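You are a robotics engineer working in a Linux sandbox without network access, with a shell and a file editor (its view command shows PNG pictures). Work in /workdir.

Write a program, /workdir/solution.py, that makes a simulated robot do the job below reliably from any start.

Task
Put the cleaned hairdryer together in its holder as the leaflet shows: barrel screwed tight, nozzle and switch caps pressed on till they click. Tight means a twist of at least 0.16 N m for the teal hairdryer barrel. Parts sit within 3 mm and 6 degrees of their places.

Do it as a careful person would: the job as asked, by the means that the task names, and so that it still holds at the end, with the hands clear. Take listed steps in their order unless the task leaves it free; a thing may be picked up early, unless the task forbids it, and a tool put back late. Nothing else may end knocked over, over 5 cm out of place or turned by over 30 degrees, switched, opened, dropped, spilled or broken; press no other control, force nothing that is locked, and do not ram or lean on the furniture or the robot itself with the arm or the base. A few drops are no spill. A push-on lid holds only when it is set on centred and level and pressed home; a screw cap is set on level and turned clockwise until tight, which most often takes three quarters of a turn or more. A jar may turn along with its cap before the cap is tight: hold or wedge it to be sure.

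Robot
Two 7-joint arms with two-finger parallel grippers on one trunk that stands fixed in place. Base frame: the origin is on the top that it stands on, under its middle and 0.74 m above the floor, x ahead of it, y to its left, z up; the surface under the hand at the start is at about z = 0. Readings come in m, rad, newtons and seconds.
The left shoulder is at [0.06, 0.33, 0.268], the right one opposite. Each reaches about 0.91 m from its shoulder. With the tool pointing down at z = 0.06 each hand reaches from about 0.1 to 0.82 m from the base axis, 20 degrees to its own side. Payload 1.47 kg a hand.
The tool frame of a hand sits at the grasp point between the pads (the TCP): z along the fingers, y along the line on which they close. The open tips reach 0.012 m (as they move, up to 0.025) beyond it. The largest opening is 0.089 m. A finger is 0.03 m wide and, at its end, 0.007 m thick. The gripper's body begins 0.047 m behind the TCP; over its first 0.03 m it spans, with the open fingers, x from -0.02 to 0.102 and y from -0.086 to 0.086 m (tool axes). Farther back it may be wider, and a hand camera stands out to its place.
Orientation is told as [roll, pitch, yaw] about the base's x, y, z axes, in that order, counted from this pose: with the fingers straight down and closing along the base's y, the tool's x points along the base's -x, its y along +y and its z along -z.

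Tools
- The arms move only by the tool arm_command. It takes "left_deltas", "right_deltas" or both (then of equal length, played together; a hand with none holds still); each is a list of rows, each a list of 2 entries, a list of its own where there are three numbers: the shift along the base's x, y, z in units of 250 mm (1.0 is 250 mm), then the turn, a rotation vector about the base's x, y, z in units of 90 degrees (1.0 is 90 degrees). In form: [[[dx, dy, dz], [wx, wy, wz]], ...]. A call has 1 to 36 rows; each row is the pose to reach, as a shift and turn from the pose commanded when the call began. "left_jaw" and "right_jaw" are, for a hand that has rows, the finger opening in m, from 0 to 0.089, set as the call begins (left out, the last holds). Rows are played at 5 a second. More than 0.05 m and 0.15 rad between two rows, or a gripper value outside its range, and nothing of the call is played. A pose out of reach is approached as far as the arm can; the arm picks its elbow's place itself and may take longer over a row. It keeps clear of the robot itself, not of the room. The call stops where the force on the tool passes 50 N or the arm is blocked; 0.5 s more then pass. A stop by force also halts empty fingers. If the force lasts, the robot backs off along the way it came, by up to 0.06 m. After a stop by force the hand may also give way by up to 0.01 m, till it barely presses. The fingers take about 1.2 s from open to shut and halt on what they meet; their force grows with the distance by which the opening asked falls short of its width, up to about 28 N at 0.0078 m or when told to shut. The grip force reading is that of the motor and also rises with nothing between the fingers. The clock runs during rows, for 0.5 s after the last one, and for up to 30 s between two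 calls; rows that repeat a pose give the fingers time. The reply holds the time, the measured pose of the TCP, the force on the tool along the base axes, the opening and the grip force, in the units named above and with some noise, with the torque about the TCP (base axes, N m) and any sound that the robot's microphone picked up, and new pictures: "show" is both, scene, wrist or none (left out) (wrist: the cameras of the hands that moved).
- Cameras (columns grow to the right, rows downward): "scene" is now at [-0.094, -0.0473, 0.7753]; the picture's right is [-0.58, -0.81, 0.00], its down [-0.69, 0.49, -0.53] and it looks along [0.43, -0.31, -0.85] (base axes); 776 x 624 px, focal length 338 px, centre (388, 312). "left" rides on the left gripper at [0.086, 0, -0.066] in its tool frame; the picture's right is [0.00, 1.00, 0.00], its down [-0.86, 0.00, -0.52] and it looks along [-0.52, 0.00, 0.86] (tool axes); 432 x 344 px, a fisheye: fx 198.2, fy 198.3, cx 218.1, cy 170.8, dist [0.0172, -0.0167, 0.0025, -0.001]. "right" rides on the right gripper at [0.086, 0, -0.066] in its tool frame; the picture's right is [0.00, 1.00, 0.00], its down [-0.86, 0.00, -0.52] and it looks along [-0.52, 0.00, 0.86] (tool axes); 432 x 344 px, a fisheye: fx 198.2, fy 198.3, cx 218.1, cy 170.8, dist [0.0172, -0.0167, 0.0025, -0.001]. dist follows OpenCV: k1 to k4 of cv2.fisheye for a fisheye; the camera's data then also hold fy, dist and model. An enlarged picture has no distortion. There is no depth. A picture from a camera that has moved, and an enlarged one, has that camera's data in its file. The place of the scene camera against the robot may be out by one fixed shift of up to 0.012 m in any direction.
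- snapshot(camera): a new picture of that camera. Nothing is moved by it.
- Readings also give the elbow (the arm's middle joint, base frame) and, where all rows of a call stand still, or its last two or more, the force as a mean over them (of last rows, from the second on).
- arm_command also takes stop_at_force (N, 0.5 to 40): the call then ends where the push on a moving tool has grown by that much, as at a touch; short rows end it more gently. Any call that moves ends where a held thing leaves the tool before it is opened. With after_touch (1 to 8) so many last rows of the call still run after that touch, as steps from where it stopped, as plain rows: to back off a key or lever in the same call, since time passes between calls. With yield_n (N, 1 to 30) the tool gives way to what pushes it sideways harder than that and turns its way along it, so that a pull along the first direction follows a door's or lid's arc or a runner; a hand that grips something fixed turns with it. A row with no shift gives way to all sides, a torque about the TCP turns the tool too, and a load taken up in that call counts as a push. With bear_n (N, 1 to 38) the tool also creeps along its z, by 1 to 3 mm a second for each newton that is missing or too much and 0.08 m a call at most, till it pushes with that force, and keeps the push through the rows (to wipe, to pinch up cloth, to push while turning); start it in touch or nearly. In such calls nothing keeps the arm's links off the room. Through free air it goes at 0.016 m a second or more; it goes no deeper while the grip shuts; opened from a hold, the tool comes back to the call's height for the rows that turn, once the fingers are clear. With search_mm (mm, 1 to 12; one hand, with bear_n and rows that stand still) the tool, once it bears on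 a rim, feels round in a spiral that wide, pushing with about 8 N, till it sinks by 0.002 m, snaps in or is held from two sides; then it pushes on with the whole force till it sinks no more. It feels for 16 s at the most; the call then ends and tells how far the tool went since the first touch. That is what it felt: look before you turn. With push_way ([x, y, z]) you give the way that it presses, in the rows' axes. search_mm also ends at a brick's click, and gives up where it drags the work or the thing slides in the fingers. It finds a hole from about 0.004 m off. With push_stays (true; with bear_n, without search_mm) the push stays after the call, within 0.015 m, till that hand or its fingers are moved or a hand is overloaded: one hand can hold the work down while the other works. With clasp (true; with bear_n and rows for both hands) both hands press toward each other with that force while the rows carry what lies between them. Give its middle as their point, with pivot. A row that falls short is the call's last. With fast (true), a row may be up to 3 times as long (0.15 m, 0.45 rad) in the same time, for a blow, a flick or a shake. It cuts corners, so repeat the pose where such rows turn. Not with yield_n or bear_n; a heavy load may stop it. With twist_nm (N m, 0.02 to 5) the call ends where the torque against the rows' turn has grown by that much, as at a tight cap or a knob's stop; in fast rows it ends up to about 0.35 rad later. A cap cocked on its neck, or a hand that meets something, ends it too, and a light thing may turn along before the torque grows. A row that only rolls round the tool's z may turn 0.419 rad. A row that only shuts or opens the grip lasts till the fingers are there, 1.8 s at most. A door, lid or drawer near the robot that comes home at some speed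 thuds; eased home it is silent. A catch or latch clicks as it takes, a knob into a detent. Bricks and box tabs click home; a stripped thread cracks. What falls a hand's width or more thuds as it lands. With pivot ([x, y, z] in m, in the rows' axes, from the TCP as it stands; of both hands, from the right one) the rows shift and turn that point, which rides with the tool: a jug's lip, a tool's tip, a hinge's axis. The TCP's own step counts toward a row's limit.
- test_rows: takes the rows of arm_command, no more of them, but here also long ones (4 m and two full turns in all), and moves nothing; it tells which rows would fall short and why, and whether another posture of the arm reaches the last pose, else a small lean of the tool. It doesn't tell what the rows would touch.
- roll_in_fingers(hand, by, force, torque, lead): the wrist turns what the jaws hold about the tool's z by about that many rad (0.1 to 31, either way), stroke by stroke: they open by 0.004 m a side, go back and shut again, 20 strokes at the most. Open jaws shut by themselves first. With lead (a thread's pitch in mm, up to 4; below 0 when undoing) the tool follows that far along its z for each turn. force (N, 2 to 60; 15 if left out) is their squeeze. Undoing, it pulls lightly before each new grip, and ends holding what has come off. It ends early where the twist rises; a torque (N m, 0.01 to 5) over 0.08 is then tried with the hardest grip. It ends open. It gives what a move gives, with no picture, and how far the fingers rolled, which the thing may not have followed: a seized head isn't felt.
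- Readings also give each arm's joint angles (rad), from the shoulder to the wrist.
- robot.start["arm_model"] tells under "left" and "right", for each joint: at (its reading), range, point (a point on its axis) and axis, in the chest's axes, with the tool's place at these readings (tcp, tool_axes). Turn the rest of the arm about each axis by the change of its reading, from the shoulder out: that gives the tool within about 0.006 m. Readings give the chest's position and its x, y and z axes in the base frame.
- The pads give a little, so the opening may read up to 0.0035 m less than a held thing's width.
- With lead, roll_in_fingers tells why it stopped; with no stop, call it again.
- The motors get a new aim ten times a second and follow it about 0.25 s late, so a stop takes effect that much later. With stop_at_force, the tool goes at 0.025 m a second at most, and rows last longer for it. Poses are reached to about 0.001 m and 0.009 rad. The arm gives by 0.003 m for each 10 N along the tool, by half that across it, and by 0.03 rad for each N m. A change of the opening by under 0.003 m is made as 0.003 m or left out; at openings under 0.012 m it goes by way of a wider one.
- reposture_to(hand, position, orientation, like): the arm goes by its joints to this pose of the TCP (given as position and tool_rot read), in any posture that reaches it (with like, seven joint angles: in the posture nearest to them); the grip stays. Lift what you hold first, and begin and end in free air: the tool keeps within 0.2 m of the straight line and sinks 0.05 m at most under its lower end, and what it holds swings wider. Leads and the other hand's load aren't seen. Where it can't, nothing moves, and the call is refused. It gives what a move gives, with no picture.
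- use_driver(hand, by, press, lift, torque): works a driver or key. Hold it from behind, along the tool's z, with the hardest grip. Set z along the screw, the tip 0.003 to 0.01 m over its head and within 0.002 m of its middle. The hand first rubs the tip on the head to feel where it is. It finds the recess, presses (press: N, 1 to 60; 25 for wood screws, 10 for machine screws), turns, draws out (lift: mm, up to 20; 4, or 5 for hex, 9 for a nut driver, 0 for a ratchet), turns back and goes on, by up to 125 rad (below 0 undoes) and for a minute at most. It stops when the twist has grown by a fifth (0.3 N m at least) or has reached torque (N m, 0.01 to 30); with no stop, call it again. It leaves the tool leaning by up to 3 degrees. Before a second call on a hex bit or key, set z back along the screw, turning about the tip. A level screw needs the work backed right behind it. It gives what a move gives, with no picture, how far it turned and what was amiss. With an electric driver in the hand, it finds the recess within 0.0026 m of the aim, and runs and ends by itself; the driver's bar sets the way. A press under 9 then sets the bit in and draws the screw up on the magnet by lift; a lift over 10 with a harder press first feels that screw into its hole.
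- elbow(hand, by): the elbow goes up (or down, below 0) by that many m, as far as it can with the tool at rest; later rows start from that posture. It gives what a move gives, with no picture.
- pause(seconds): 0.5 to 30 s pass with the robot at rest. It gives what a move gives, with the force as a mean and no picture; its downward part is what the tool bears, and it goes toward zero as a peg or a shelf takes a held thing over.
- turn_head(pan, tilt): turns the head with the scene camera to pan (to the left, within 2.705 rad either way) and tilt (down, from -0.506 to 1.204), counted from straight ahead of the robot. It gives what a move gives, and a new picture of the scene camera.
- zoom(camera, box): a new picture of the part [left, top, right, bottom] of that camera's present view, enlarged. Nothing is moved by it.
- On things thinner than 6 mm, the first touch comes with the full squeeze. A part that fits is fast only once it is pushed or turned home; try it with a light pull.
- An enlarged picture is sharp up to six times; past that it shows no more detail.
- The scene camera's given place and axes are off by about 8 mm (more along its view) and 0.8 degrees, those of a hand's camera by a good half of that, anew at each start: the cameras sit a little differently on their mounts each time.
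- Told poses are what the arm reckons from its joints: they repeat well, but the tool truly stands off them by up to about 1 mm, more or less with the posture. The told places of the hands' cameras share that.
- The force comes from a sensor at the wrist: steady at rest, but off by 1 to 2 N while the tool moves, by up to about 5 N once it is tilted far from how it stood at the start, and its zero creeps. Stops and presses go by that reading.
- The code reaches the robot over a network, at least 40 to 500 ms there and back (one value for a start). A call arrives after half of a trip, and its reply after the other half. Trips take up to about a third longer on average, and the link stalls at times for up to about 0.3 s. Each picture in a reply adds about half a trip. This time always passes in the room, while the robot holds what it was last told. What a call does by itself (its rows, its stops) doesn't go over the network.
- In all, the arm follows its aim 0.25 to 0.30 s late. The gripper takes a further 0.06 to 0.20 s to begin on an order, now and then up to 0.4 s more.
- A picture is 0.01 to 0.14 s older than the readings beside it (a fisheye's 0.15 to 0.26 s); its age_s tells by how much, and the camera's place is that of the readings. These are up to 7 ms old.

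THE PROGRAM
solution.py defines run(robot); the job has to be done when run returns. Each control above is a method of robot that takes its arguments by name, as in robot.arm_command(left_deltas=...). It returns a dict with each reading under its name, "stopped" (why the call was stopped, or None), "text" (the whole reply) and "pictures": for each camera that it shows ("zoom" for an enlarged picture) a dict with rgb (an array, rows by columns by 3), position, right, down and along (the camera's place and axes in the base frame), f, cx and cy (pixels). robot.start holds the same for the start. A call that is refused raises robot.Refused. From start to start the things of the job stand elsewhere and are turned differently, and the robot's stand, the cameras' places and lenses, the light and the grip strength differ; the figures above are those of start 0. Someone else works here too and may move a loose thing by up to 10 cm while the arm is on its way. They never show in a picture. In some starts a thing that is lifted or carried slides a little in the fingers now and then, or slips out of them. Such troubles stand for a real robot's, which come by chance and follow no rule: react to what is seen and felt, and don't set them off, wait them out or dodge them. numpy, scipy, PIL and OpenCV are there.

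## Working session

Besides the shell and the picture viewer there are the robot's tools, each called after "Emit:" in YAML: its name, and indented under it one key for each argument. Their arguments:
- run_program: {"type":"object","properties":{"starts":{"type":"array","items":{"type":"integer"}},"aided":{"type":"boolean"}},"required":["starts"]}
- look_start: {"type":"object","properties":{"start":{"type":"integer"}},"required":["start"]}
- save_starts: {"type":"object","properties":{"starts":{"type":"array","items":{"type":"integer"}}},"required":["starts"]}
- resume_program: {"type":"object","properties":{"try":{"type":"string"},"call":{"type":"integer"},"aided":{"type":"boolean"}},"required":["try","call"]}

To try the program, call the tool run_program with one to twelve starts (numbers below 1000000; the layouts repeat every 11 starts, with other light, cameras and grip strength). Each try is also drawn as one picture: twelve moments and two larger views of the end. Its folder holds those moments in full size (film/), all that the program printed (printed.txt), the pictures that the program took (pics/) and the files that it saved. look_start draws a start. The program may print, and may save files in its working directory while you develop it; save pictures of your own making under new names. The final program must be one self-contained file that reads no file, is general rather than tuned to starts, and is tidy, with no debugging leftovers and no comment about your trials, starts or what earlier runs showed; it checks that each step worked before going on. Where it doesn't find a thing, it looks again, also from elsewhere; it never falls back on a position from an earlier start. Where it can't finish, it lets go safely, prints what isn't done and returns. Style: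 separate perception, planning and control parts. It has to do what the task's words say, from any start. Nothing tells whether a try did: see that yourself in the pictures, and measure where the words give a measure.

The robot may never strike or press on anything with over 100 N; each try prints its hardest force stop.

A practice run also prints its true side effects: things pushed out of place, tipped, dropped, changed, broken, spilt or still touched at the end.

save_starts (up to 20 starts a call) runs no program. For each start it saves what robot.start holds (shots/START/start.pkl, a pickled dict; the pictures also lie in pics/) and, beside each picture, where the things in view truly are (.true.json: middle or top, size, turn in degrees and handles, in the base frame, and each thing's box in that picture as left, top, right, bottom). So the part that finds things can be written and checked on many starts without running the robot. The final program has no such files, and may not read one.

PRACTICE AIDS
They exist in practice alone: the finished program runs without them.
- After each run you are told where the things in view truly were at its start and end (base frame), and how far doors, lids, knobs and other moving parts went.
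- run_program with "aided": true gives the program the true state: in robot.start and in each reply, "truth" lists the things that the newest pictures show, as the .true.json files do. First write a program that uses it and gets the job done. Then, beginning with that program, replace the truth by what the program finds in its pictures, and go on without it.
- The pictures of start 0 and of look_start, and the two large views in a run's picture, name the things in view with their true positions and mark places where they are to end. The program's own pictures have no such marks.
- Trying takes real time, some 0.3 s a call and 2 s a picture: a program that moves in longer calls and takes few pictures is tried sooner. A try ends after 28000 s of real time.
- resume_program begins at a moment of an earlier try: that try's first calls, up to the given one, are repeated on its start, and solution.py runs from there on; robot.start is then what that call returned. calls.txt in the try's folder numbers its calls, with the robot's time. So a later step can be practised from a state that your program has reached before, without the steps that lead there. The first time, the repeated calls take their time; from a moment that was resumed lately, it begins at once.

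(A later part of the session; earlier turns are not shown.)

```bash
cd /workdir; dev/build.sh clean; cat src/a_base.py src/b_shapes.py
```

```text
2128 solution.py
"""Puts the hairdryer together in its holder, in the order that its leaflet shows.

The parts are found, and their poses measured, by laying edge models of them over the pictures of the right
hand's camera. The right arm does all the work; the left one is swung out of the way.
Lengths are in mm and angles in rad. A pose is a 4 x 4 matrix, in the base frame unless its name says otherwise.
"""
from collections import Counter
from dataclasses import dataclass, field, replace
from functools import cached_property, lru_cache, partial
from itertools import islice, product

import cv2
import numpy as np
from scipy.ndimage import maximum_filter, uniform_filter
from scipy.spatial import KDTree
from scipy.spatial.transform import Rotation

# ======================================================================================================================
# Geometry
# ======================================================================================================================

DEG = np.pi / 180
UP = np.array([0.0, 0.0, 1.0])


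def shift(x, y, z):
    pose = np.eye(4)
    pose[:3, 3] = x, y, z
    return pose


def turn(x, y, z):
    """The pose that turns by the rotation vector (x, y, z)."""
    pose = np.eye(4)
    pose[:3, :3] = cv2.Rodrigues(np.array([x, y, z], float))[0]
    return pose


def inverse(pose):
    return np.linalg.inv(pose)


def apply(pose, points):
    return np.asarray(points) @ pose[:3, :3].T + pose[:3, 3]


def place_of(pose):
    return pose[:3, 3]


def moved(pose, by):
    return shift(*by) @ pose


def at_height(pose, z):
    return moved(pose, UP * (z - pose[2, 3]))


def turn_between(start, end):
    """The rotation vector, about the base's axes, that takes one orientation to the other."""
    return Rotation.from_matrix(end[:3, :3] @ start[:3, :3].T).as_rotvec()


def distance(start, end):
    """How far apart two poses are, with turns counted at the length of a finger."""
    return max(np.linalg.norm(place_of(end) - place_of(start)), 60 * np.linalg.norm(turn_between(start, end)))


def wrapped(angle):
    return (angle + np.pi) % (2 * np.pi) - np.pi


def bearing(vector):
    return float(np.arctan2(vector[1], vector[0]))


def toward(angle):
    return np.array([np.cos(angle), np.sin(angle), 0.0])


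def tilt_of(pose):
    return float(np.arccos(np.clip(pose[2, 2], -1, 1)))


def apart(a, b):
    """The distance between two places, seen from above."""
    return float(np.hypot(a[0] - b[0], a[1] - b[1]))


def thinned(points, size=4.0):
    return points[np.unique(np.round(points / size), axis=0, return_index=True)[1]]


def tool_pose(place, heading, lean=0.0):
    """Fingers down, the camera's side facing `heading` and lowered by `lean`; the fingers close level."""
    return shift(*place) @ turn(0, 0, heading) @ turn(0, lean, 0) @ turn(np.pi, 0, 0)


def heading_of(tool):
    return bearing(tool[:3, 1]) + np.pi / 2


def lean_of(tool):
    return float(np.arctan2(-tool[2, 0], -tool[2, 2]))


def straight(start, end, step=45.0, swing=0.14):
    """Poses on the straight way from `start` (left out) to `end`."""
    way, rotation = place_of(end) - place_of(start), turn_between(start, end)
    count = max(1, int(np.ceil(max(np.linalg.norm(way) / step, np.linalg.norm(rotation) / swing))))
    poses = []
    for share in np.arange(1, count + 1) / count:
        pose = turn(*rotation * share) @ start
        pose[:3, 3] = place_of(start) + way * share
        poses.append(pose)
    return poses


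def through(corners, step=45.0, swing=0.14):
    return [pose for a, b in zip(corners, corners[1:]) for pose in straight(a, b, step, swing)]


# ======================================================================================================================
# Models of the things
# ======================================================================================================================

SAMPLING = 3.5  # between the samples on a model's edges


def unit(vectors):
    return vectors / np.maximum(np.linalg.norm(vectors, axis=-1, keepdims=True), 1e-9)


def edge_samples(starts, ends, left, right, sharp):
    """Rows of (point, direction, normal of either face, is it sharp) along straight edges."""
    starts, ends, left, right = (np.reshape(a, (-1, 3)) for a in np.broadcast_arrays(starts, ends, left, right))
    count = max(1, round(np.linalg.norm(ends - starts, axis=1).mean() / SAMPLING))
    rest = np.c_[unit(ends - starts), left, right, np.full(len(starts), float(sharp))]
    return np.vstack([np.c_[starts + (ends - starts) * (i + 0.5) / count, rest] for i in range(count)])


def drawn(corners, normal=UP):
    """Edge samples of a line that is drawn on a flat face."""
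    return np.vstack([edge_samples(np.array(a, float), np.array(b, float), normal, normal, True)
                      for a, b in zip(corners, corners[1:])])


def rectangle(x, y, z, length, width):
    return drawn([(x + a * length / 2, y + b * width / 2, z) for a, b in ((1, 1), (-1, 1), (-1, -1), (1, -1), (1, 1))])


def circle(radius, z, count=12, x=0.0, y=0.0):
    return np.array([toward(a) * radius + (x, y, z) for a in np.linspace(0, 2 * np.pi, count, endpoint=False)])


def ring(radius, z, normal=UP, x=0.0, y=0.0):
    corners = circle(radius, z, max(8, round(2 * np.pi * radius / SAMPLING / 1.4)), x, y)
    return drawn([*corners, corners[0]], normal)


class Turned:
    """A solid round about z. Its profile of (radius, z, is it a sharp edge) runs outward, up the outside, and inward.

    `squash` lists (z, ratio) where the section is narrower in y; a `power` above 2 squares the section off.
    """

    def __init__(self, profile, at=None, squash=((0, 1),), power=2):
        self.profile, self.squash, self.power = np.array(profile, float), np.array(squash, float).T, power
        self.at = np.eye(4) if at is None else at
        heights = self.profile[:np.argmax(self.profile[:, 1]) + 1, 1]
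        self.outside = self.profile[np.flatnonzero(heights == heights.min())[-1]:len(heights)]

    def contains(self, points, slack):
        x, y, z = np.moveaxis(apply(inverse(self.at), points), -1, 0)
        radii, heights = self.outside[:, 0], self.outside[:, 1]
        reach = (np.abs(x) ** self.power + np.abs(y / np.interp(z, *self.squash)) ** self.power) ** (1 / self.power)
        bore, floor, _ = self.profile[-1]
        hollow = (reach < bore - slack) & (z > floor + slack) & (floor < heights[-1])
        within = (reach < np.interp(z, heights, radii) + slack) & (z > heights[0] - slack) & (z < heights[-1] + slack)
        return within & ~hollow

    def edges(self):
        count = 4 * max(6, round(self.profile[:, 0].max() * np.pi / 2 / SAMPLING))
        angle = np.linspace(0, 2 * np.pi, count, endpoint=False)

        def rims(angles):
            x, y = np.cos(angles), np.sin(angles)
            scale = (np.abs(x) ** self.power + np.abs(y) ** self.power) ** (-1 / self.power)
            rows = [(0, self.profile[0, 1], 0), *self.profile, (0, self.profile[-1, 1], 0)]
            return apply(self.at, [np.c_[r * scale * x, r * scale * y * np.interp(z, *self.squash), z + 0 * x]
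                                   for r, z, _ in rows])

        rim = rims(angle)
        around = rims(angle + 1e-3) - rims(angle - 1e-3)
        normal = unit(np.cross(around[1:] + around[:-1], rim[1:] - rim[:-1]))
        before, after = unit(normal + np.roll(normal, 1, 1)), unit(normal + np.roll(normal, -1, 1))
        level = [np.c_[rim[i], unit(around[i]), normal[i - 1], normal[i], np.full(count, sharp)]
                 for i, sharp in enumerate(self.profile[:, 2], 1)]
        walls = [edge_samples(rim[i], rim[i + 1], before[i], after[i], False) for i in range(1, len(rim) - 2)]
        return np.vstack(level + walls)


class Prism:
    """A convex outline of (x, z) corners, listed counter-clockwise and drawn out from -y to y."""

    def __init__(self, corners, y, at=None):
        self.corners, self.y = np.insert(np.array(corners, float), 1, 0, axis=1), y
        self.at = np.eye(4) if at is None else at
        self.normals = unit(np.cross((0, 1, 0), np.roll(self.corners, -1, 0) - self.corners))

    def contains(self, points, slack):
        local = apply(inverse(self.at), points)
        beyond = local @ self.normals.T - (self.corners * self.normals).sum(1)
        return np.all(beyond < slack, axis=-1) & (np.abs(local[..., 1]) < self.y + slack)

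    def edges(self):
        corners, normals, side = apply(self.at, self.corners), self.normals @ self.at[:3, :3].T, self.at[:3, 1]
        rows = []
        for i, corner in enumerate(corners):
            rows.append(edge_samples(corner - side * self.y, corner + side * self.y, normals[i - 1], normals[i], True))
            rows += [edge_samples(corners[i - 1] + out * self.y, corner + out * self.y, normals[i - 1], out, True)
                     for out in (side, -side)]
        return np.vstack(rows)


def block(x0, x1, y, z0, z1, at=None):
    return Prism([(x0, z0), (x1, z0), (x1, z1), (x0, z1)], y, at)


@dataclass(eq=False, repr=False)
class Shape:
    """What a thing is made of and looks like, in its own frame: z up from the middle of its foot."""
    name: str
    solids: list
    lines: list = field(default_factory=list)  # edges that are not those of its solids
    colours: dict = field(default_factory=dict)  # colour: points on the surface that have it
    extras: list = field(default_factory=list)  # solids whose edges are too faint to measure by
    period: float = 0.0  # the turn about z after which it looks the same; 0 for a round thing
    rests: tuple = ((0, 0),)  # how it may lie on a flat top: its tilt, and its turn about its own z, in degrees

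    @cached_property
    def edges(self):
        return np.vstack([solid.edges() for solid in self.solids] + self.lines)

    @cached_property
    def face_offsets(self):
        return (self.edges[:, 6:12].reshape(-1, 2, 3) * self.edges[:, None, :3]).sum(2)

    @cached_property
    def points(self):
        """Points all over its surface."""
        return thinned(np.vstack([solid.edges()[:, :3] for solid in self.solids + self.extras]), 3)

    @cached_property
    def middle(self):
        return (self.points.min(0) + self.points.max(0)) / 2

    @cached_property
    def radius(self):
        return float(np.linalg.norm(self.points - self.middle, axis=1).max())

    @cached_property
    def height(self):
        return float(max(solid.edges()[:, 2].max() for solid in self.solids))

    def contains(self, points, slack=0.0):
        inside = np.zeros(len(points), bool)
        near = np.linalg.norm(points - self.middle, axis=1) < self.radius + abs(slack) + SAMPLING
        if near.any():
            inside[near] = np.any([solid.contains(points[near], slack) for solid in self.solids + self.extras], axis=0)
        return inside


@dataclass(eq=False)
class Body:
    """A shape at a pose."""
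    shape: Shape
    pose: np.ndarray

    @property
    def place(self):
        return place_of(self.pose)

    @property
    def middle(self):
        return apply(self.pose, self.shape.middle)

    @property
    def points(self):
        return apply(self.pose, self.shape.points)

    def contains(self, points, slack=0.0):
        return self.shape.contains(apply(inverse(self.pose), points), slack)


class Relief:
    """How high some bodies reach over each place of the table, once they are widened by `margin`."""

    CELL, CELLS = 2.5, 800  # its middle is the origin

    def __init__(self, bodies, margin=0):
        heights = np.zeros((self.CELLS, self.CELLS), np.float32)
        for body in bodies:
            box = zip(body.points.min(0) - 1, body.points.max(0) + 1)
            grid = np.mgrid[[slice(low, high, 2) for low, high in box]].reshape(3, -1).T
            filling = np.vstack([grid[body.contains(grid)], body.points])
            np.maximum.at(heights, self.cells(filling), filling[:, 2])
        self.heights = maximum_filter(heights, 2 * int(margin / self.CELL) + 1)

    def cells(self, points):
        cells = np.clip(points[..., :2] / self.CELL + self.CELLS / 2, 0, self.CELLS - 1).astype(int)
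        return cells[..., 0], cells[..., 1]

    def height(self, places):
        return self.heights[self.cells(places)]

    def gaps(self, points):
        """How far the points are over it."""
        return points[..., 2] - self.height(points)


def wall(radius, low, high, count=12):
    return np.vstack([circle(radius, z, count) for z in np.linspace(low, high, 3)])


def patch(x, y, z, length, width):
    return np.array([(x + a * length / 2, y + b * width / 2, z) for a in (-1, 0, 1) for b in (-1, 1)])


def post(inner, outer, width, at):
    """A post of the holder, with its lead-in."""
    return Prism([(inner, PLATE_Z), (outer, PLATE_Z), (outer, 35.3), (inner + 3.1, 35.3), (inner, 30.2)], width / 2, at)


STEM_X = {"red": 62.3, "blue": 98.3}  # the switches on the housing's handle
PATCH_Z = 30.0
PLATE_Z = 12.0
ALONG_X = turn(0, np.pi / 2, 0)

HOLDER = Shape(
    "holder",
    [block(-59.6, 159.6, 49.8, 0, 11)] + [post(34.1, 46, 13.6, turn(0, 0, a * DEG)) for a in (60, -60, 135, -135)]
    + [post(17, 28, 15.2, shift(128.2, 0, 0) @ turn(0, 0, a * DEG)) for a in (90, -90)],
    lines=[ring(3.8, 13, UP, x, y) for x in (-48.4, 148.4) for y in (-38.5, 38.5)],
    colours={"grey": np.vstack([patch(x, 0, PLATE_Z, 50, w) for x in (-20, 50, 120) for w in (20, 70)])},
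    period=2 * np.pi)

HOUSING = Shape(
    "housing",
    [Turned([(33, 0, 0), (33, 43.5, 1), (29.1, 43.5, 0), (29.1, 53.5, 1), (27.1, 53.5, 1), (27.1, 3.5, 0)]),
     Turned([(14, 28, 0), (14, 139, 0), (10.3, 142, 0)], shift(0, 0, 14) @ ALONG_X, squash=((0, 1.12),), power=5.5)],
    lines=[ring(25, 0, -UP), *(rectangle(x, 0, PATCH_Z, 26.2, 18.4) for x in STEM_X.values())],
    extras=[Turned([(9, 142, 0), (8, 156, 0)], shift(0, 0, 14) @ ALONG_X)]
    + [Turned([(3, PATCH_Z, 0), (3, 38, 0)], shift(x, 0, 0)) for x in STEM_X.values()],
    colours={"teal": np.vstack([wall(33, 10, 38, 8), patch(126, 0, 28, 16, 18)]),
             **{colour: patch(x, 0, PATCH_Z, 20, 13) for colour, x in STEM_X.items()}},
    period=2 * np.pi, rests=((0, 0), (90, 83), (90, -83), (168, 0)))

FILTER = Shape(
    "filter",
    [Turned([(25.5, 0, 0), (25.5, 4.4, 1), (22.55, 4.4, 1), (6.5, 4.4, 1), (6.5, 19.4, 0), (5.5, 20.9, 0)])],
    colours={"pale": np.vstack([circle(24, 4.4), circle(2, 21, 4)]), "grey": circle(16, 4.4)},
    rests=((0, 0), (140.5, 0)))

MOTOR = Shape(
    "motor",
    [Turned([(22.45, 0, 1), (25.5, 0, 0), (25.5, 28.4, 1), (22.45, 28.4, 1), (13.7, 28.4, 0), (13.7, 41.7, 1),
             (13.7, 45.6, 1), (13.7, 60.4, 0), (11.55, 64.7, 1)])],
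    colours={"black": np.vstack([wall(25.4, 6, 22), circle(24, 28)]), "steel": circle(6, 65)},
    rests=((0, 0), (90, 0), (108.3, 0)))

COIL = Shape(
    "coil",
    [Turned([(14.7, 0, 1), (17.5, 0, 0), (18.2, 1, 1), (18.2, 16.5, 1), (15, 16.5, 0)])]
    + [Prism([(-18.2, 17), (18.2, 17), (18.2, 62), (15.5, 68), (-15.5, 68), (-18.2, 62)], 0.6, turn(0, 0, a * DEG))
       for a in (0, 60, 120)],
    colours={"copper": wall(17.7, 26, 54)}, extras=[Turned([(17.7, 21, 0), (17.7, 58, 0)])],
    period=60 * DEG, rests=((0, 0), (90, 0), (90, 30)))

SLEEVE = Shape(
    "sleeve", [Turned([(19.4, 0, 1), (21.1, 0, 1), (21.1, 91, 1), (19.4, 91, 1), (19.4, 85, 0)])],
    colours={"beige": wall(21.1, 20, 75)}, rests=((0, 0), (90, 0)))

BARREL = Shape(
    "barrel",
    [Turned([(29.5, 0, 1), (32, 0, 1), (32.2, 2, 0), (32.4, 6.5, 1), (32.7, 12, 0), (31.7, 19, 0), (29.9, 26, 0),
             (27.9, 32, 0), (26.3, 40, 0), (26.1, 50, 0), (25.4, 70, 0), (25.1, 89.5, 1), (22.2, 89.5, 0),
             (22.2, 104.7, 1), (19.5, 104.7, 1), (19.5, 86, 0)])],
    colours={"teal": np.vstack([circle(r, z) for r, z in ((31.7, 19), (26.3, 40), (25.4, 70), (22.2, 98))])},
    rests=((0, 0), (95.6, 0)))

GRILLE = Shape(
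    "grille",
    [Turned([(15.95, 0, 1), (17.6, 0, 1), (18.3, 6.2, 0), (22.1, 6.2, 1), (22.1, 15.4, 1), (15.95, 15.4, 1),
             (15.95, 0, 0)])],
    lines=[ring(radius, z, face) for radius in (7.8, 10.9, 12.3) for z, face in ((15.4, UP), (13.8, -UP))],
    colours={"steel": np.vstack([circle(19, 15.5), circle(1, 15.5, 3), circle(16.8, -0.1, 6), circle(20, 6.1, 6)])},
    rests=((0, 0), (90, 0), (180, 0)))

NOZZLE = Shape(
    "nozzle", [Turned([(23, 0, 1), (26, 0, 1), (26, 25.7, 0), (29, 62, 1), (27, 62.01, 1), (27, 60, 0)],
                      squash=((25.7, 1), (62, 0.224), (62.01, 0.17)))],
    colours={"black": np.vstack([wall(26, 5, 24), circle(1, 45) * (27.6, 15.5, 1)])}, period=np.pi,
    rests=((0, 0), (118.2, 90), (90, 90)))

CAPS = {colour: Shape(
    colour + " cap", [Turned([(4.1, 0, 1), (8, 0, 1), (8, 12.2, 0), (6.7, 13.8, 0)])],
    colours={colour: np.vstack([circle(4, 14, 6), circle(8, 7, 8)])},
    rests=((0, 0), (97, 0), (180, 0))) for colour in STEM_X}

PARTS = [HOUSING, FILTER, MOTOR, COIL, SLEEVE, BARREL, GRILLE, NOZZLE, *CAPS.values()]

BASES = {"right": np.array([60.0, -330.0, 0.0]), "left": np.array([60.0, 330.0, 0.0])}
STAND = Body(
    Shape("robot's mast and bases", [Turned([(55, 0, 0), (55, 330, 0)]),
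                                     *(Turned([(65, 0, 0), (65, 330, 0)], shift(*base)) for base in BASES.values())]),
    np.eye(4))

FULLY_OPEN = 89.0


def fingertips(opening):
    """How far the fingertips reach beyond the tool's origin: they swing on links as the gripper shuts."""
    return 12 + 55 * (np.sqrt(1 - (0.644 - (FULLY_OPEN - opening) / 110) ** 2) - 0.765)


@lru_cache(maxsize=256)
def gripper(opening):
    """The gripper, its camera and the wrist in the tool's frame, for an opening in whole mm."""
    tip, half = fingertips(opening), opening / 2
    widest = min(half + 45, 86)
    knuckle = [(half, -70), (widest, -70), (widest, -45), (half + 17, tip - 42), (half, tip - 42)]
    fingers = [solid for at in (turn(0, 0, np.pi / 2), turn(0, 0, -np.pi / 2)) for solid in (
        block(half, half + 7, 15, tip - 42, tip, at), block(half, half + 13, 8, tip - 42, tip - 9, at),
        Prism(knuckle, 14, at))]
    return Shape("gripper", fingers + [
        block(-23, 23, 52, -80, -47), block(-38, 38, 52, -165, -78), block(-58, -33, 25, -128, -85),
        block(70, 103, 22, -105, -72), Turned([(50, -290, 0), (50, -200, 0), (40, -195, 0), (40, -160, 0)])])
```

```bash
cd /workdir; cat src/c_vision.py
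```

```text
# ======================================================================================================================
# Perception
# ======================================================================================================================

DIRECTIONS = 8  # edge directions that are told apart in a search


def tones_of(rgb, blur):
    """A picture on a scale on which a contrast counts alike in light and shade."""
    return cv2.GaussianBlur(np.log(rgb.astype(np.float32) + 50), (0, 0), blur)


def in_percent(shares):
    return np.round(shares * 100).astype(np.int8)


class Mount:
    """How the hand's camera truly sits against its told pose."""

    def __init__(self):
        self.error = np.eye(4)


class View:
    """A picture of the hand's camera, with the gripper as it stood in it."""

    def __init__(self, picture, mount, hand):
        self.rgb, self.mount, self.hand, self.levels = picture["rgb"], mount, hand, {}
        self.focus = np.array([picture["f"], picture.get("fy", picture["f"])])
        self.centre = np.array([picture["cx"], picture["cy"]])
        self.fisheye = picture["dist"] if picture.get("model") == "fisheye" else None
        self.told = shift(*np.array(picture["position"]) * 1000)
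        self.told[:3, :3] = Rotation.from_matrix(np.c_[picture["right"], picture["down"], picture["along"]]).as_matrix()

    @property
    def pose(self):
        return self.told @ self.mount.error

    @property
    def eye(self):
        return place_of(self.pose)

    def bend(self, angle):
        return 1 + sum(k * angle ** (2 * i) for i, k in enumerate(self.fisheye, 1))

    def pixels(self, local):
        """Where points in the camera's frame show."""
        if self.fisheye is None:
            return self.centre + self.focus * local[..., :2] / np.maximum(local[..., 2:], 1e-3)
        off = np.linalg.norm(local[..., :2], axis=-1, keepdims=True) + 1e-9
        angle = np.arctan2(off, local[..., 2:])
        return self.centre + self.focus * angle * self.bend(angle) * local[..., :2] / off

    def project(self, points):
        return self.pixels(apply(inverse(self.pose), points))

    def rays(self, pixels):
        """The directions, in the base frame, in which these pixels look."""
        flat = (np.asarray(pixels, float) - self.centre) / self.focus
        if self.fisheye is not None:
            angle = bent = np.linalg.norm(flat, axis=1, keepdims=True) + 1e-9
            for _ in range(4):
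                angle = bent / self.bend(angle)
            flat = flat * np.tan(angle) / bent
        return unit(np.c_[flat, np.ones(len(flat))] @ self.pose[:3, :3].T)

    def frames(self, pixels, border=4):
        return np.all((pixels > border) & (pixels < np.array(self.rgb.shape[1::-1]) - 1 - border), axis=-1)

    @cached_property
    def ground(self):
        """The place on the table in the middle of the picture."""
        ray = self.rays([np.array(self.rgb.shape[1::-1]) / 2])[0]
        return self.eye - ray * self.eye[2] / min(ray[2], -0.3)

    def shows(self, body):
        """Whether some of the body may lie within the picture."""
        return bool(self.frames(self.project(body.middle), -body.shape.radius / self.grain(body.middle)))

    def grain(self, place):
        """The size of a pixel at this place."""
        return max(apply(inverse(self.pose), place)[2], 1.0) / self.focus[0]

    def coarser(self, factor):
        """The same view with pixels about that many times as large."""
        level = int(np.clip(round(2 * np.log2(factor)), 0, 5))
        if level and level not in self.levels:
            scale = 2 ** (-level / 2)
            small = self.levels[level] = object.__new__(View)
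            small.mount, small.hand, small.fisheye, small.told = self.mount, self.hand, self.fisheye, self.told
            small.rgb = cv2.resize(self.rgb, None, fx=scale, fy=scale, interpolation=cv2.INTER_AREA)
            small.focus, small.centre = self.focus * scale, (self.centre + 0.5) * scale - 0.5
        return self.levels.get(level, self)

    @cached_property
    def tones(self):
        return tones_of(self.rgb, blur=0.8)

    @cached_property
    def clear(self):
        """The pixels that the gripper does not cover."""
        mask = np.ones(self.rgb.shape[:2], np.uint8)
        for solid in self.hand.shape.solids:
            local = apply(inverse(self.pose) @ self.hand.pose, solid.edges()[:, :3])
            local = local[local[:, 2] > 20]
            if len(local) > 2:
                cv2.fillConvexPoly(mask, cv2.convexHull(np.round(self.pixels(local)).astype(np.int32)), 0)
        return cv2.erode(mask, np.ones((7, 7), np.uint8), borderValue=0).astype(bool)

    @cached_property
    def edge_maps(self):
        """For each direction, how much more like an edge than their surroundings the pixels look, in percent."""
        tones = tones_of(self.rgb, blur=1.06)
        dx, dy = cv2.Sobel(tones, -1, 1, 0) / 8, cv2.Sobel(tones, -1, 0, 1) / 8
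        slopes = np.array([np.linalg.norm(dx * np.sin(a) - dy * np.cos(a), axis=2)
                           for a in np.arange(DIRECTIONS, dtype=np.float32) * np.float32(np.pi / DIRECTIONS)])
        maps = np.clip((slopes - 1.5 * np.roll(slopes, DIRECTIONS // 2, 0) - 0.006) / 0.025, 0, 1)
        maps = np.array([cv2.dilate(m, np.ones((3, 3), np.uint8)) for m in maps])
        return in_percent(maps - cv2.blur(maps.mean(0), (21, 21)))

    @cached_property
    def colour_maps(self):
        """For each colour of the models, how well the pixels match it, in percent. The table sets the white balance."""
        red, green, blue = np.moveaxis(np.log(cv2.GaussianBlur(self.rgb.astype(np.float32), (0, 0), 1.2) + 8), 2, 0)
        warm, cool, light = red - green, blue - green, np.maximum(np.maximum(red, green), blue)
        table = (warm > 0) & (warm < 0.25) & (cool > -0.35) & (cool < -0.08) & (light > 4.2)
        usual = [np.median(c[table]) for c in (warm, cool, light)] if table.mean() > 0.05 else (0.1, -0.18, 5.0)
        warm, cool, light = warm - usual[0], cool - usual[1], light - usual[2]

        def above(value, low, high):
            return np.clip((value - low) / (high - low), 0, 1)

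        plain = above(np.hypot(warm + 0.08, cool - 0.17), 0.35, 0.2)
        matches = {"teal": above(warm, -0.2, -0.45) * above(cool, 0.55, 0.35),
                   "red": above(warm, 0.35, 0.7) * above(cool, -0.2, 0),
                   "blue": above(cool, 0.4, 0.65),
                   "copper": cv2.dilate(above(warm, 0.06, 0.2) * above(cool, -0.02, -0.14), np.ones((3, 3), np.uint8)),
                   "black": above(light, -0.4, -0.8) * plain,
                   "grey": above(cool, 0.04, 0.12) * above(light, -1.3, -0.9) * plain,
                   "steel": above(cool, -0.05, 0.07) * above(light, -1.2, -0.8) * plain,
                   "pale": above(cool, 0, 0.08) * above(light, -0.35, -0.05) * plain,
                   "beige": above(cool, 0.1, 0.02) * above(np.hypot(warm, cool + 0.08), 0.4, 0.25)}
        return {colour: in_percent(match) for colour, match in matches.items()}


def in_sight(points, eye, bodies):
    """Which of the points no body hides from the eye."""
    seen = np.ones(len(points), bool)
    for body in bodies:
        rays = unit(eye - points)
        to_middle = body.middle - points
        along = (to_middle * rays).sum(1)
        half = np.sqrt(np.maximum(body.shape.radius ** 2 - (to_middle ** 2).sum(1) + along ** 2, 0))
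        first, last = np.maximum(along - half, 1.5), np.minimum(along + half, np.linalg.norm(eye - points, axis=1) - 20)
        ask = seen & (last > first)
        if ask.any():
            steps = np.linspace(first[ask], last[ask], int((last - first)[ask].max() / 3) + 2).T
            probes = points[ask, None] + rays[ask, None] * steps[..., None]
            seen[ask] = ~body.contains(probes.reshape(-1, 3), -0.4).reshape(steps.shape).any(1)
    return seen


def outline(body, eye, blockers, most=None):
    """The points and directions of the edges that a body shows to the eye past the blockers."""
    rows = body.shape.edges
    local = apply(inverse(body.pose), eye)
    left, right = (rows[:, 6:12].reshape(-1, 2, 3) @ local > body.shape.face_offsets).T
    rows = rows[(left != right) | (left & (rows[:, 12] > 0))]
    if most:
        rows = rows[::len(rows) // most + 1]
    points, ways = apply(body.pose, rows[:, :3]), rows[:, 3:6] @ body.pose[:3, :3].T
    seen = in_sight(points, eye, blockers)
    return points[seen], ways[seen]


def likeness(body, view, offsets, blockers=(), least=0.7):
    """How well the view shows the body moved by each offset (0 to about 1); nan where under `least` of it is seen."""
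    back = inverse(view.pose)
    shifts = (np.asarray(offsets) @ back[:3, :3].T).astype(np.float32)[:, None]
    height, width = view.clear.shape

    def look_up(points, maps, layers=0):
        pixels = view.pixels(apply(back, points).astype(np.float32) + shifts)
        column, row = (np.clip(pixels[..., i] + 0.5, 0, size - 1).astype(int) for i, size in enumerate((width, height)))
        usable = view.clear[row, column]
        return (maps[layers, row, column] * usable).sum(1) / 100, usable.sum(1)

    matches = []
    for colour, spots in body.shape.colours.items():
        spots = apply(body.pose, spots)
        total, used = look_up(spots[in_sight(spots, view.eye, blockers or [body])], view.colour_maps[colour][None])
        matches.append((total + 0.05) / (used + 0.1))
    colour = np.mean(matches, axis=0)
    if colour.max() < 0.2 and not blockers:
        return np.zeros(len(shifts))
    points, ways = outline(body, view.eye, blockers, most=130)
    if len(points) < 10:
        return np.full(len(shifts), np.nan)
    across = view.project(points + ways) - view.project(points)
    layers = np.round(np.arctan2(across[:, 1], across[:, 0]) * DIRECTIONS / np.pi).astype(int) % DIRECTIONS
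    found, count = look_up(points, view.edge_maps, layers)
    score = found / np.maximum(count, 1) * (0.2 + 0.8 * colour) / 0.7
    return np.where(count > least * len(points), score, np.nan)


def nearest_edges(view, pixels, normals, reach):
    """How far along its normal, within `reach` pixels, an edge lies from each pixel, and how clear it is."""
    steps = np.arange(-reach - 1, reach + 1.01, 0.5)
    profile = 0
    for aside in (-2, 0, 2):
        at = (pixels + aside * normals[:, ::-1] * (-1, 1))[:, None] + steps[:, None] * normals[:, None]
        profile = profile + cv2.remap(view.tones, at.astype(np.float32), None, cv2.INTER_CUBIC,
                                      borderMode=cv2.BORDER_REPLICATE) / 3
    slope = np.linalg.norm(profile[:, 2:] - profile[:, :-2], axis=2)
    peak = (slope[:, 1:-1] >= slope[:, :-2]) & (slope[:, 1:-1] > slope[:, 2:])
    merit = peak * np.clip(slope[:, 1:-1] - 0.01, 0, 0.08) * np.exp(-(steps[2:-2] / reach) ** 2)
    rows, best = np.arange(len(pixels)), merit.argmax(1) + 1
    before, top, after = slope[rows, best - 1], slope[rows, best], slope[rows, best + 1]
    offset = steps[best + 1] + 0.25 * (before - after) / np.minimum(before - 2 * top + after, -1e-9)
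    return np.where(merit.any(1), offset, 0), np.clip((top - 0.01) / 0.04, 0, 1) * merit.any(1)


class Fit:
    """A body that is to be laid over pictures, and how far it may shift along and turn about the axes of `about`."""

    def __init__(self, body, slack, about=None):
        self.body, self.slack, self.first = body, np.array(slack, float), body.pose
        self.about = shift(*body.place) if about is None else about

    def set(self, step):
        self.body.pose = self.about @ nudge(step) @ inverse(self.about) @ self.first


def nudge(step):
    """The pose of a small shift and turn, given as six numbers."""
    return shift(*step[:3]) @ turn(*step[3:])


def edge_misses(fit, view, others, span):
    """How far the body's edges miss the picture's, and how that changes as the body or the camera moves."""
    points, ways = outline(fit.body, view.eye, [fit.body, *others])
    pixels = view.project(points)
    keep = view.frames(pixels)
    points, ways, pixels = points[keep], ways[keep], pixels[keep]
    if len(points) < 5:
        return None
    normals = unit((view.project(points + 0.1 * ways) - pixels)[:, ::-1] * (-1, 1))
    window = max(2.0, span / view.grain(fit.body.middle))
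    miss, weight = nearest_edges(view, pixels, normals, window)
    seen = apply(inverse(view.pose), points)
    pull = np.stack([((view.pixels(seen + 0.1 * axis) - pixels) * normals).sum(1) * 10 for axis in np.eye(3)], axis=1)
    own = pull @ view.pose[:3, :3].T @ fit.about[:3, :3]
    return (miss, weight, np.full(len(miss), window / 3),
            np.c_[own, np.cross(apply(inverse(fit.about), points), own)], -np.c_[pull, np.cross(seen, pull)])


def align(fits, views, others=(), reach=3.0, calibrate=0.0):
    """Moves the bodies till their edges lie on those in the views; tells for each what share of them then does.

    `reach` is how far off an edge may be at first. With `calibrate`, the camera's mount is fitted as well: 1 leaves it
    as free as it is at the start.
    """
    mount, first_error = views[0].mount, views[0].mount.error
    slack = np.concatenate([fit.slack for fit in fits] + [np.repeat([6, 0.015], 3) * calibrate])
    state, shares = np.zeros(len(slack)), np.zeros(len(fits))
    for span in np.geomspace(reach, 0.5, 7):
        blocks = []
        for index, fit in enumerate(fits):
            around = [*others, *(other.body for other in fits if other is not fit)]
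            for view in views:
                found = view.shows(fit.body) and edge_misses(fit, view, [view.hand, *around], span)
                if found:
                    slope = np.zeros((len(found[0]), len(slack)))
                    slope[:, 6 * index:6 * index + 6], slope[:, -6:] = found[3:]
                    blocks.append((*found[:3], slope * slack, np.full(len(slope), index)))
        if not blocks:
            return np.zeros(len(fits))
        miss, weight, tolerance, slope, owner = (np.concatenate(column) for column in zip(*blocks))
        step = np.zeros(len(slack))
        for _ in range(6):
            trust = weight / (tolerance ** 2 + (miss - slope @ step) ** 2) / 10
            step = np.linalg.solve(slope.T * trust @ slope + np.eye(len(slack)), slope.T @ (trust * miss) - state)
        state += step
        for fit, values in zip(fits, (state * slack).reshape(-1, 6)):
            fit.set(values)
        mount.error = first_error @ nudge((state * slack)[-6:])
        agreeing = weight * (np.abs(miss - slope @ step) < 2 * tolerance)
        shares = np.bincount(owner, agreeing, len(fits)) / np.maximum(np.bincount(owner, minlength=len(fits)), 1)
    return shares


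def resting(shape, rest, place):
    """The shape as it lies on the table with its middle over a place, tilted toward x."""
    tilt, spin = np.multiply(rest, DEG)
    pose = turn(0, tilt, 0) @ turn(0, 0, spin) @ shift(*-shape.middle)
    return Body(shape, moved(pose, (*place[:2], -(apply(pose, shape.points)[:, 2].min() if tilt else pose[2, 3]))))


def is_lying(body):
    return bool(np.sin(tilt_of(body.pose)) > 0.3)


def likely_poses(body, views, spread, swing, grain):
    """Yields the poses that the views suggest for a body that may slide by `spread` and turn by `swing`, best first.

    The views are taken with pixels of the size `grain`, and the poses tried three of those apart.
    """
    shape, centre, step, tile = body.shape, body.middle * (1, 1, 0), 3 * grain, 20
    axis = np.arange(-spread, spread + step, step)
    grid = centre + np.stack(np.meshgrid(axis, axis, 0.0, indexing="ij"), axis=-1)[:, :, 0]
    swing = min(swing, np.pi if is_lying(body) else shape.period / 2)
    angles = np.linspace(-swing, swing, int(np.ceil(2 * swing * shape.radius / (1.5 * step))) + 1)
    poses = [turn(0, 0, angle) @ moved(body.pose, -centre) for angle in angles]
    total, seen = np.zeros((2, len(poses), len(axis), len(axis)), np.float32)
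    for view in views:
        view = view.coarser(grain / view.grain(view.ground))
        tinted = np.max([view.colour_maps[colour] for colour in shape.colours], axis=0) > 50
        busy = view.edge_maps.max(0) > 50
        size = int(min(shape.radius, 25) / grain) * 2 + 1
        likely = cv2.dilate(tinted.astype(np.uint8), np.ones((size // 2, size // 2), np.uint8))
        likely &= cv2.dilate(busy.astype(np.uint8), np.ones((size + 12, size + 12), np.uint8))
        pixels = view.project(grid + UP * body.middle[2])
        framed = view.frames(pixels)
        column, row = np.moveaxis((pixels * framed[..., None]).astype(int), -1, 0)
        framed &= view.clear[row, column]
        worth = framed & (likely[row, column] > 0)
        scores = np.tile(np.where(framed, 0, np.nan).astype(np.float32), (len(poses), 1, 1))
        for i, j in np.unique(np.argwhere(worth) // tile, axis=0) * tile:
            cells = np.nonzero(worth[i:i + tile, j:j + tile])
            places = grid[i:i + tile, j:j + tile][cells]
            anchor = places.mean(0)
            for score, pose in zip(scores, poses):
                trial = Body(shape, moved(pose, anchor))
                score[i:i + tile, j:j + tile][cells] = likeness(trial, view, places - anchor, [trial] * (spread < 50))
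        seen += np.isfinite(scores)
        total += np.isfinite(scores) * maximum_filter(np.nan_to_num(scores), (1, 3, 3))
    merit = uniform_filter(total / (seen + 0.5), (1, 3, 3))
    while merit.max() > 0.15:
        index, *cell = np.unravel_index(merit.argmax(), merit.shape)
        yield Body(shape, moved(poses[index], grid[tuple(cell)]))
        near = np.linalg.norm(grid - grid[tuple(cell)], axis=-1) < max(12, 0.5 * shape.radius)
        alike = np.abs(wrapped(angles - angles[index])) < (2.3 if spread > 25 else 0.7)
        merit[alike[:, None, None] & near] = 0


def sightings(body, views, spread, others=(), most=3):
    """The likeliest poses of a body that are clear of the other bodies: found coarsely, then each more finely."""
    finest = float(np.clip(min(view.grain(view.ground) for view in views), 0.4, 0.9))
    grain = float(np.clip(body.shape.radius / 32, finest, 3))
    rough = (found for found in likely_poses(body, views, spread, np.pi, grain)
             if not any(other.contains(found.points, -3 * grain).any() for other in others))
    return [next(likely_poses(found, views, 7 * grain, 0.4, max(0.6 * grain, finest)), found)
            for found in islice(rough, most)]


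def attitudes(shape, step):
    """Poses about `step` rad apart, in which a shape may be turned about its middle."""
    def around(span, lever):
        return np.linspace(0, span, int(span * lever / step) + 1, endpoint=False)

    for tilt in np.arange(0, 0.6 if shape is HOUSING else np.pi + step / 2, step):
        spins, headings = around(shape.period, np.sin(tilt) / 2), around(2 * np.pi, 1 if shape.period else np.sin(tilt))
        for spin, heading in product(spins, headings):
            yield turn(0, 0, heading) @ turn(0, tilt, 0) @ turn(0, 0, spin) @ shift(*-shape.middle)


def perches(points, places, relief, propped, give):
    """The shifts over the places by which a body of these points would rest on the relief, wholly or in part.

    It touches where it is less than `give` over the relief. Unless it may be propped up at a place, it has to touch on
    all sides of the origin.
    """
    heights = relief.height(places[:, None] + points)
    lowest = (points[:, 2] - heights).min(1)
    touches = points[:, 2] - heights < lowest[:, None] + give
    steady = (touches @ (points @ circle(1, 0, 8).T > -give / 2)).all(1) & (touches & (heights > 0)).any(1)
    return (places - np.outer(lowest, UP))[propped | steady]


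def perched_sightings(shape, views, relief, boards, centre, spread, most=10):
    """The likeliest poses in which a shape lies on other things, or leans on them, within `spread` of `centre`."""
    grain = float(np.clip(shape.radius / 28, 0.9, 3))
    views, step, found = [view.coarser(grain / view.grain(view.ground)) for view in views], 2.5 * grain, []
    half, tiles, feet = min(spread, 50), [], KDTree(boards[boards[:, 2] < 2 * shape.radius, :2])
    for x, y in product(np.arange(half - spread, spread, 2 * half), repeat=2):
        places = np.mgrid[-half:half:step, -half:half:step, :1].reshape(3, -1).T + (centre[0] + x, centre[1] + y, 0)
        propped = feet.query(places[:, :2])[0] < shape.radius
        raised = relief.height(places[:, None] + shape.radius * np.vstack([circle(1, 0), circle(0.5, 0)])).any(1)
        if (propped | raised).any():
            tiles.append((places[propped | raised], propped[propped | raised]))
    sample = thinned(shape.points, 1.3 * step)
    for pose, (places, propped) in product(attitudes(shape, 2.3 * step / shape.radius), tiles):
        shifts = perches(apply(pose, sample), places, relief, propped, give=2 * step)
        if len(shifts):
            trial = Body(shape, moved(pose, shifts.mean(0)))
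            scores = np.array([likeness(trial, view, shifts - shifts.mean(0)) for view in views])
            merits = np.nansum(scores, axis=0) / (np.isfinite(scores).sum(0) + 1)
            found.append((merits.max(), Body(shape, moved(pose, shifts[merits.argmax()]))))
    best = []
    for _, body in sorted(found, key=lambda pair: -pair[0]):
        if len(best) < most and sum(apart(body.middle, other.middle) < 10 for other in best) < 3:
            best.append(body)
    return best


def on_table(body, slack=8.0):
    """The fit of a body that may slide and turn on the table, and roll if it lies on its side."""
    lying = is_lying(body)
    about = shift(*body.middle) @ turn(0, 0, bearing(body.pose[:3, 2]))
    return Fit(body, (slack, slack, 0, 0.15 * lying, 0, 0.15 * bool(lying or body.shape.period)), about)


def afloat(body, tilt):
    """The fit of a body that may be shifted in any way, and be tilted by about `tilt`."""
    about = body.pose @ shift(*body.shape.middle * (0, 0, 1))
    return Fit(body, (3, 3, 4, tilt, tilt, 0.1 * bool(body.shape.period)), about)


def certainty(body, views, others=()):
    """How well the views agree that the body is there (0 to about 1); nan if none shows its place."""
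    scores = [likeness(body, view.coarser(0.9 / view.grain(body.middle)), np.zeros((1, 3)), [body, *others])[0]
              for view in views if view.shows(body)]
    scores = [score for score in scores if np.isfinite(score)]
    return float(np.mean(scores)) if scores else np.nan


def stereo_points(views):
    """Points on the surfaces around, found by matching the marks in each view with those in the next two."""
    finder, marks, points = cv2.SIFT_create(contrastThreshold=0.015), [], []
    for view in views:
        keys, looks = finder.detectAndCompute(cv2.cvtColor(view.rgb, cv2.COLOR_RGB2GRAY), view.clear.astype(np.uint8))
        if len(keys) > 10:
            marks.append((view, view.rays([key.pt for key in keys]), np.sqrt(looks / looks.sum(1, keepdims=True))))
    for index, (view, rays, looks) in enumerate(marks):
        for other, other_rays, other_looks in marks[index + 1:index + 3]:
            base = other.eye - view.eye
            unlike = np.sqrt(np.maximum(2 - 2 * looks @ other_looks.T, 0))
            unlike[np.abs(unit(np.cross(base, rays)) @ other_rays.T) > 0.012] = 2
            match, ranked = unlike.argmin(1), np.sort(unlike, axis=1)
            good = (ranked[:, 0] < 0.45) & (ranked[:, 0] < 0.8 * ranked[:, 1])
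            good &= unlike.argmin(0)[match] == np.arange(len(match))
            a, b = rays[good], other_rays[match[good]]
            cosine = (a * b).sum(1)
            depth = (a @ base - cosine * (b @ base)) / np.maximum(1 - cosine ** 2, 1e-6)
            points.append((view.eye + a * depth[:, None])[(depth > 100) & (depth < 800) & (cosine < np.cos(0.12))])
    return np.vstack(points) if points else np.zeros((0, 3))


def boards_among(points, border=25.0, spacing=10.0):
    """Points all over the upright boards (leaflets, furniture) on which these scattered points lie."""
    random, boards = np.random.default_rng(0), [np.zeros((0, 3))]
    while len(points) >= 12:
        corners = points[random.integers(len(points), size=(3, 1500))]
        normals = unit(np.cross(corners[1] - corners[0], corners[2] - corners[0]))
        votes = np.abs(points @ normals.T - (corners[0] * normals).sum(1)) < 4
        votes &= np.linalg.norm(points[:, None] - corners[0], axis=2) < 250
        votes &= np.linalg.norm(normals[:, :2], axis=1) > 0.65
        on = votes[:, votes.sum(0).argmax()]
        if on.sum() < 12:
            break
        for _ in range(3):
            middle = points[on].mean(0)
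            normal = np.linalg.svd(points[on] - middle, full_matrices=False)[2][2]
            along = unit(np.cross(UP, normal))
            slope = np.cross(normal, along)
            across, up, off = ((points - middle) @ np.c_[along, slope, normal]).T
            spots = np.sort(np.r_[across[np.abs(off) < 6], -np.inf, 0, np.inf])
            gaps = np.nonzero(np.diff(spots) > 60)[0]
            left, right = spots[gaps + 1][spots[gaps + 1] <= 0].max(), spots[gaps][spots[gaps] >= 0].min()
            within = (across >= left) & (across <= right)
            on = on | within & (np.abs(off) < 6)
        grid = np.meshgrid(np.arange(left - border, right + border, spacing),
                           np.arange(-middle[2] / max(slope[2], 0.5), up[on].max() + border, spacing))
        boards.append(middle + np.outer(grid[0], along) + np.outer(grid[1], slope))
        points = points[~(on | within & (np.abs(off) < 25))]
    return np.vstack(boards)
```

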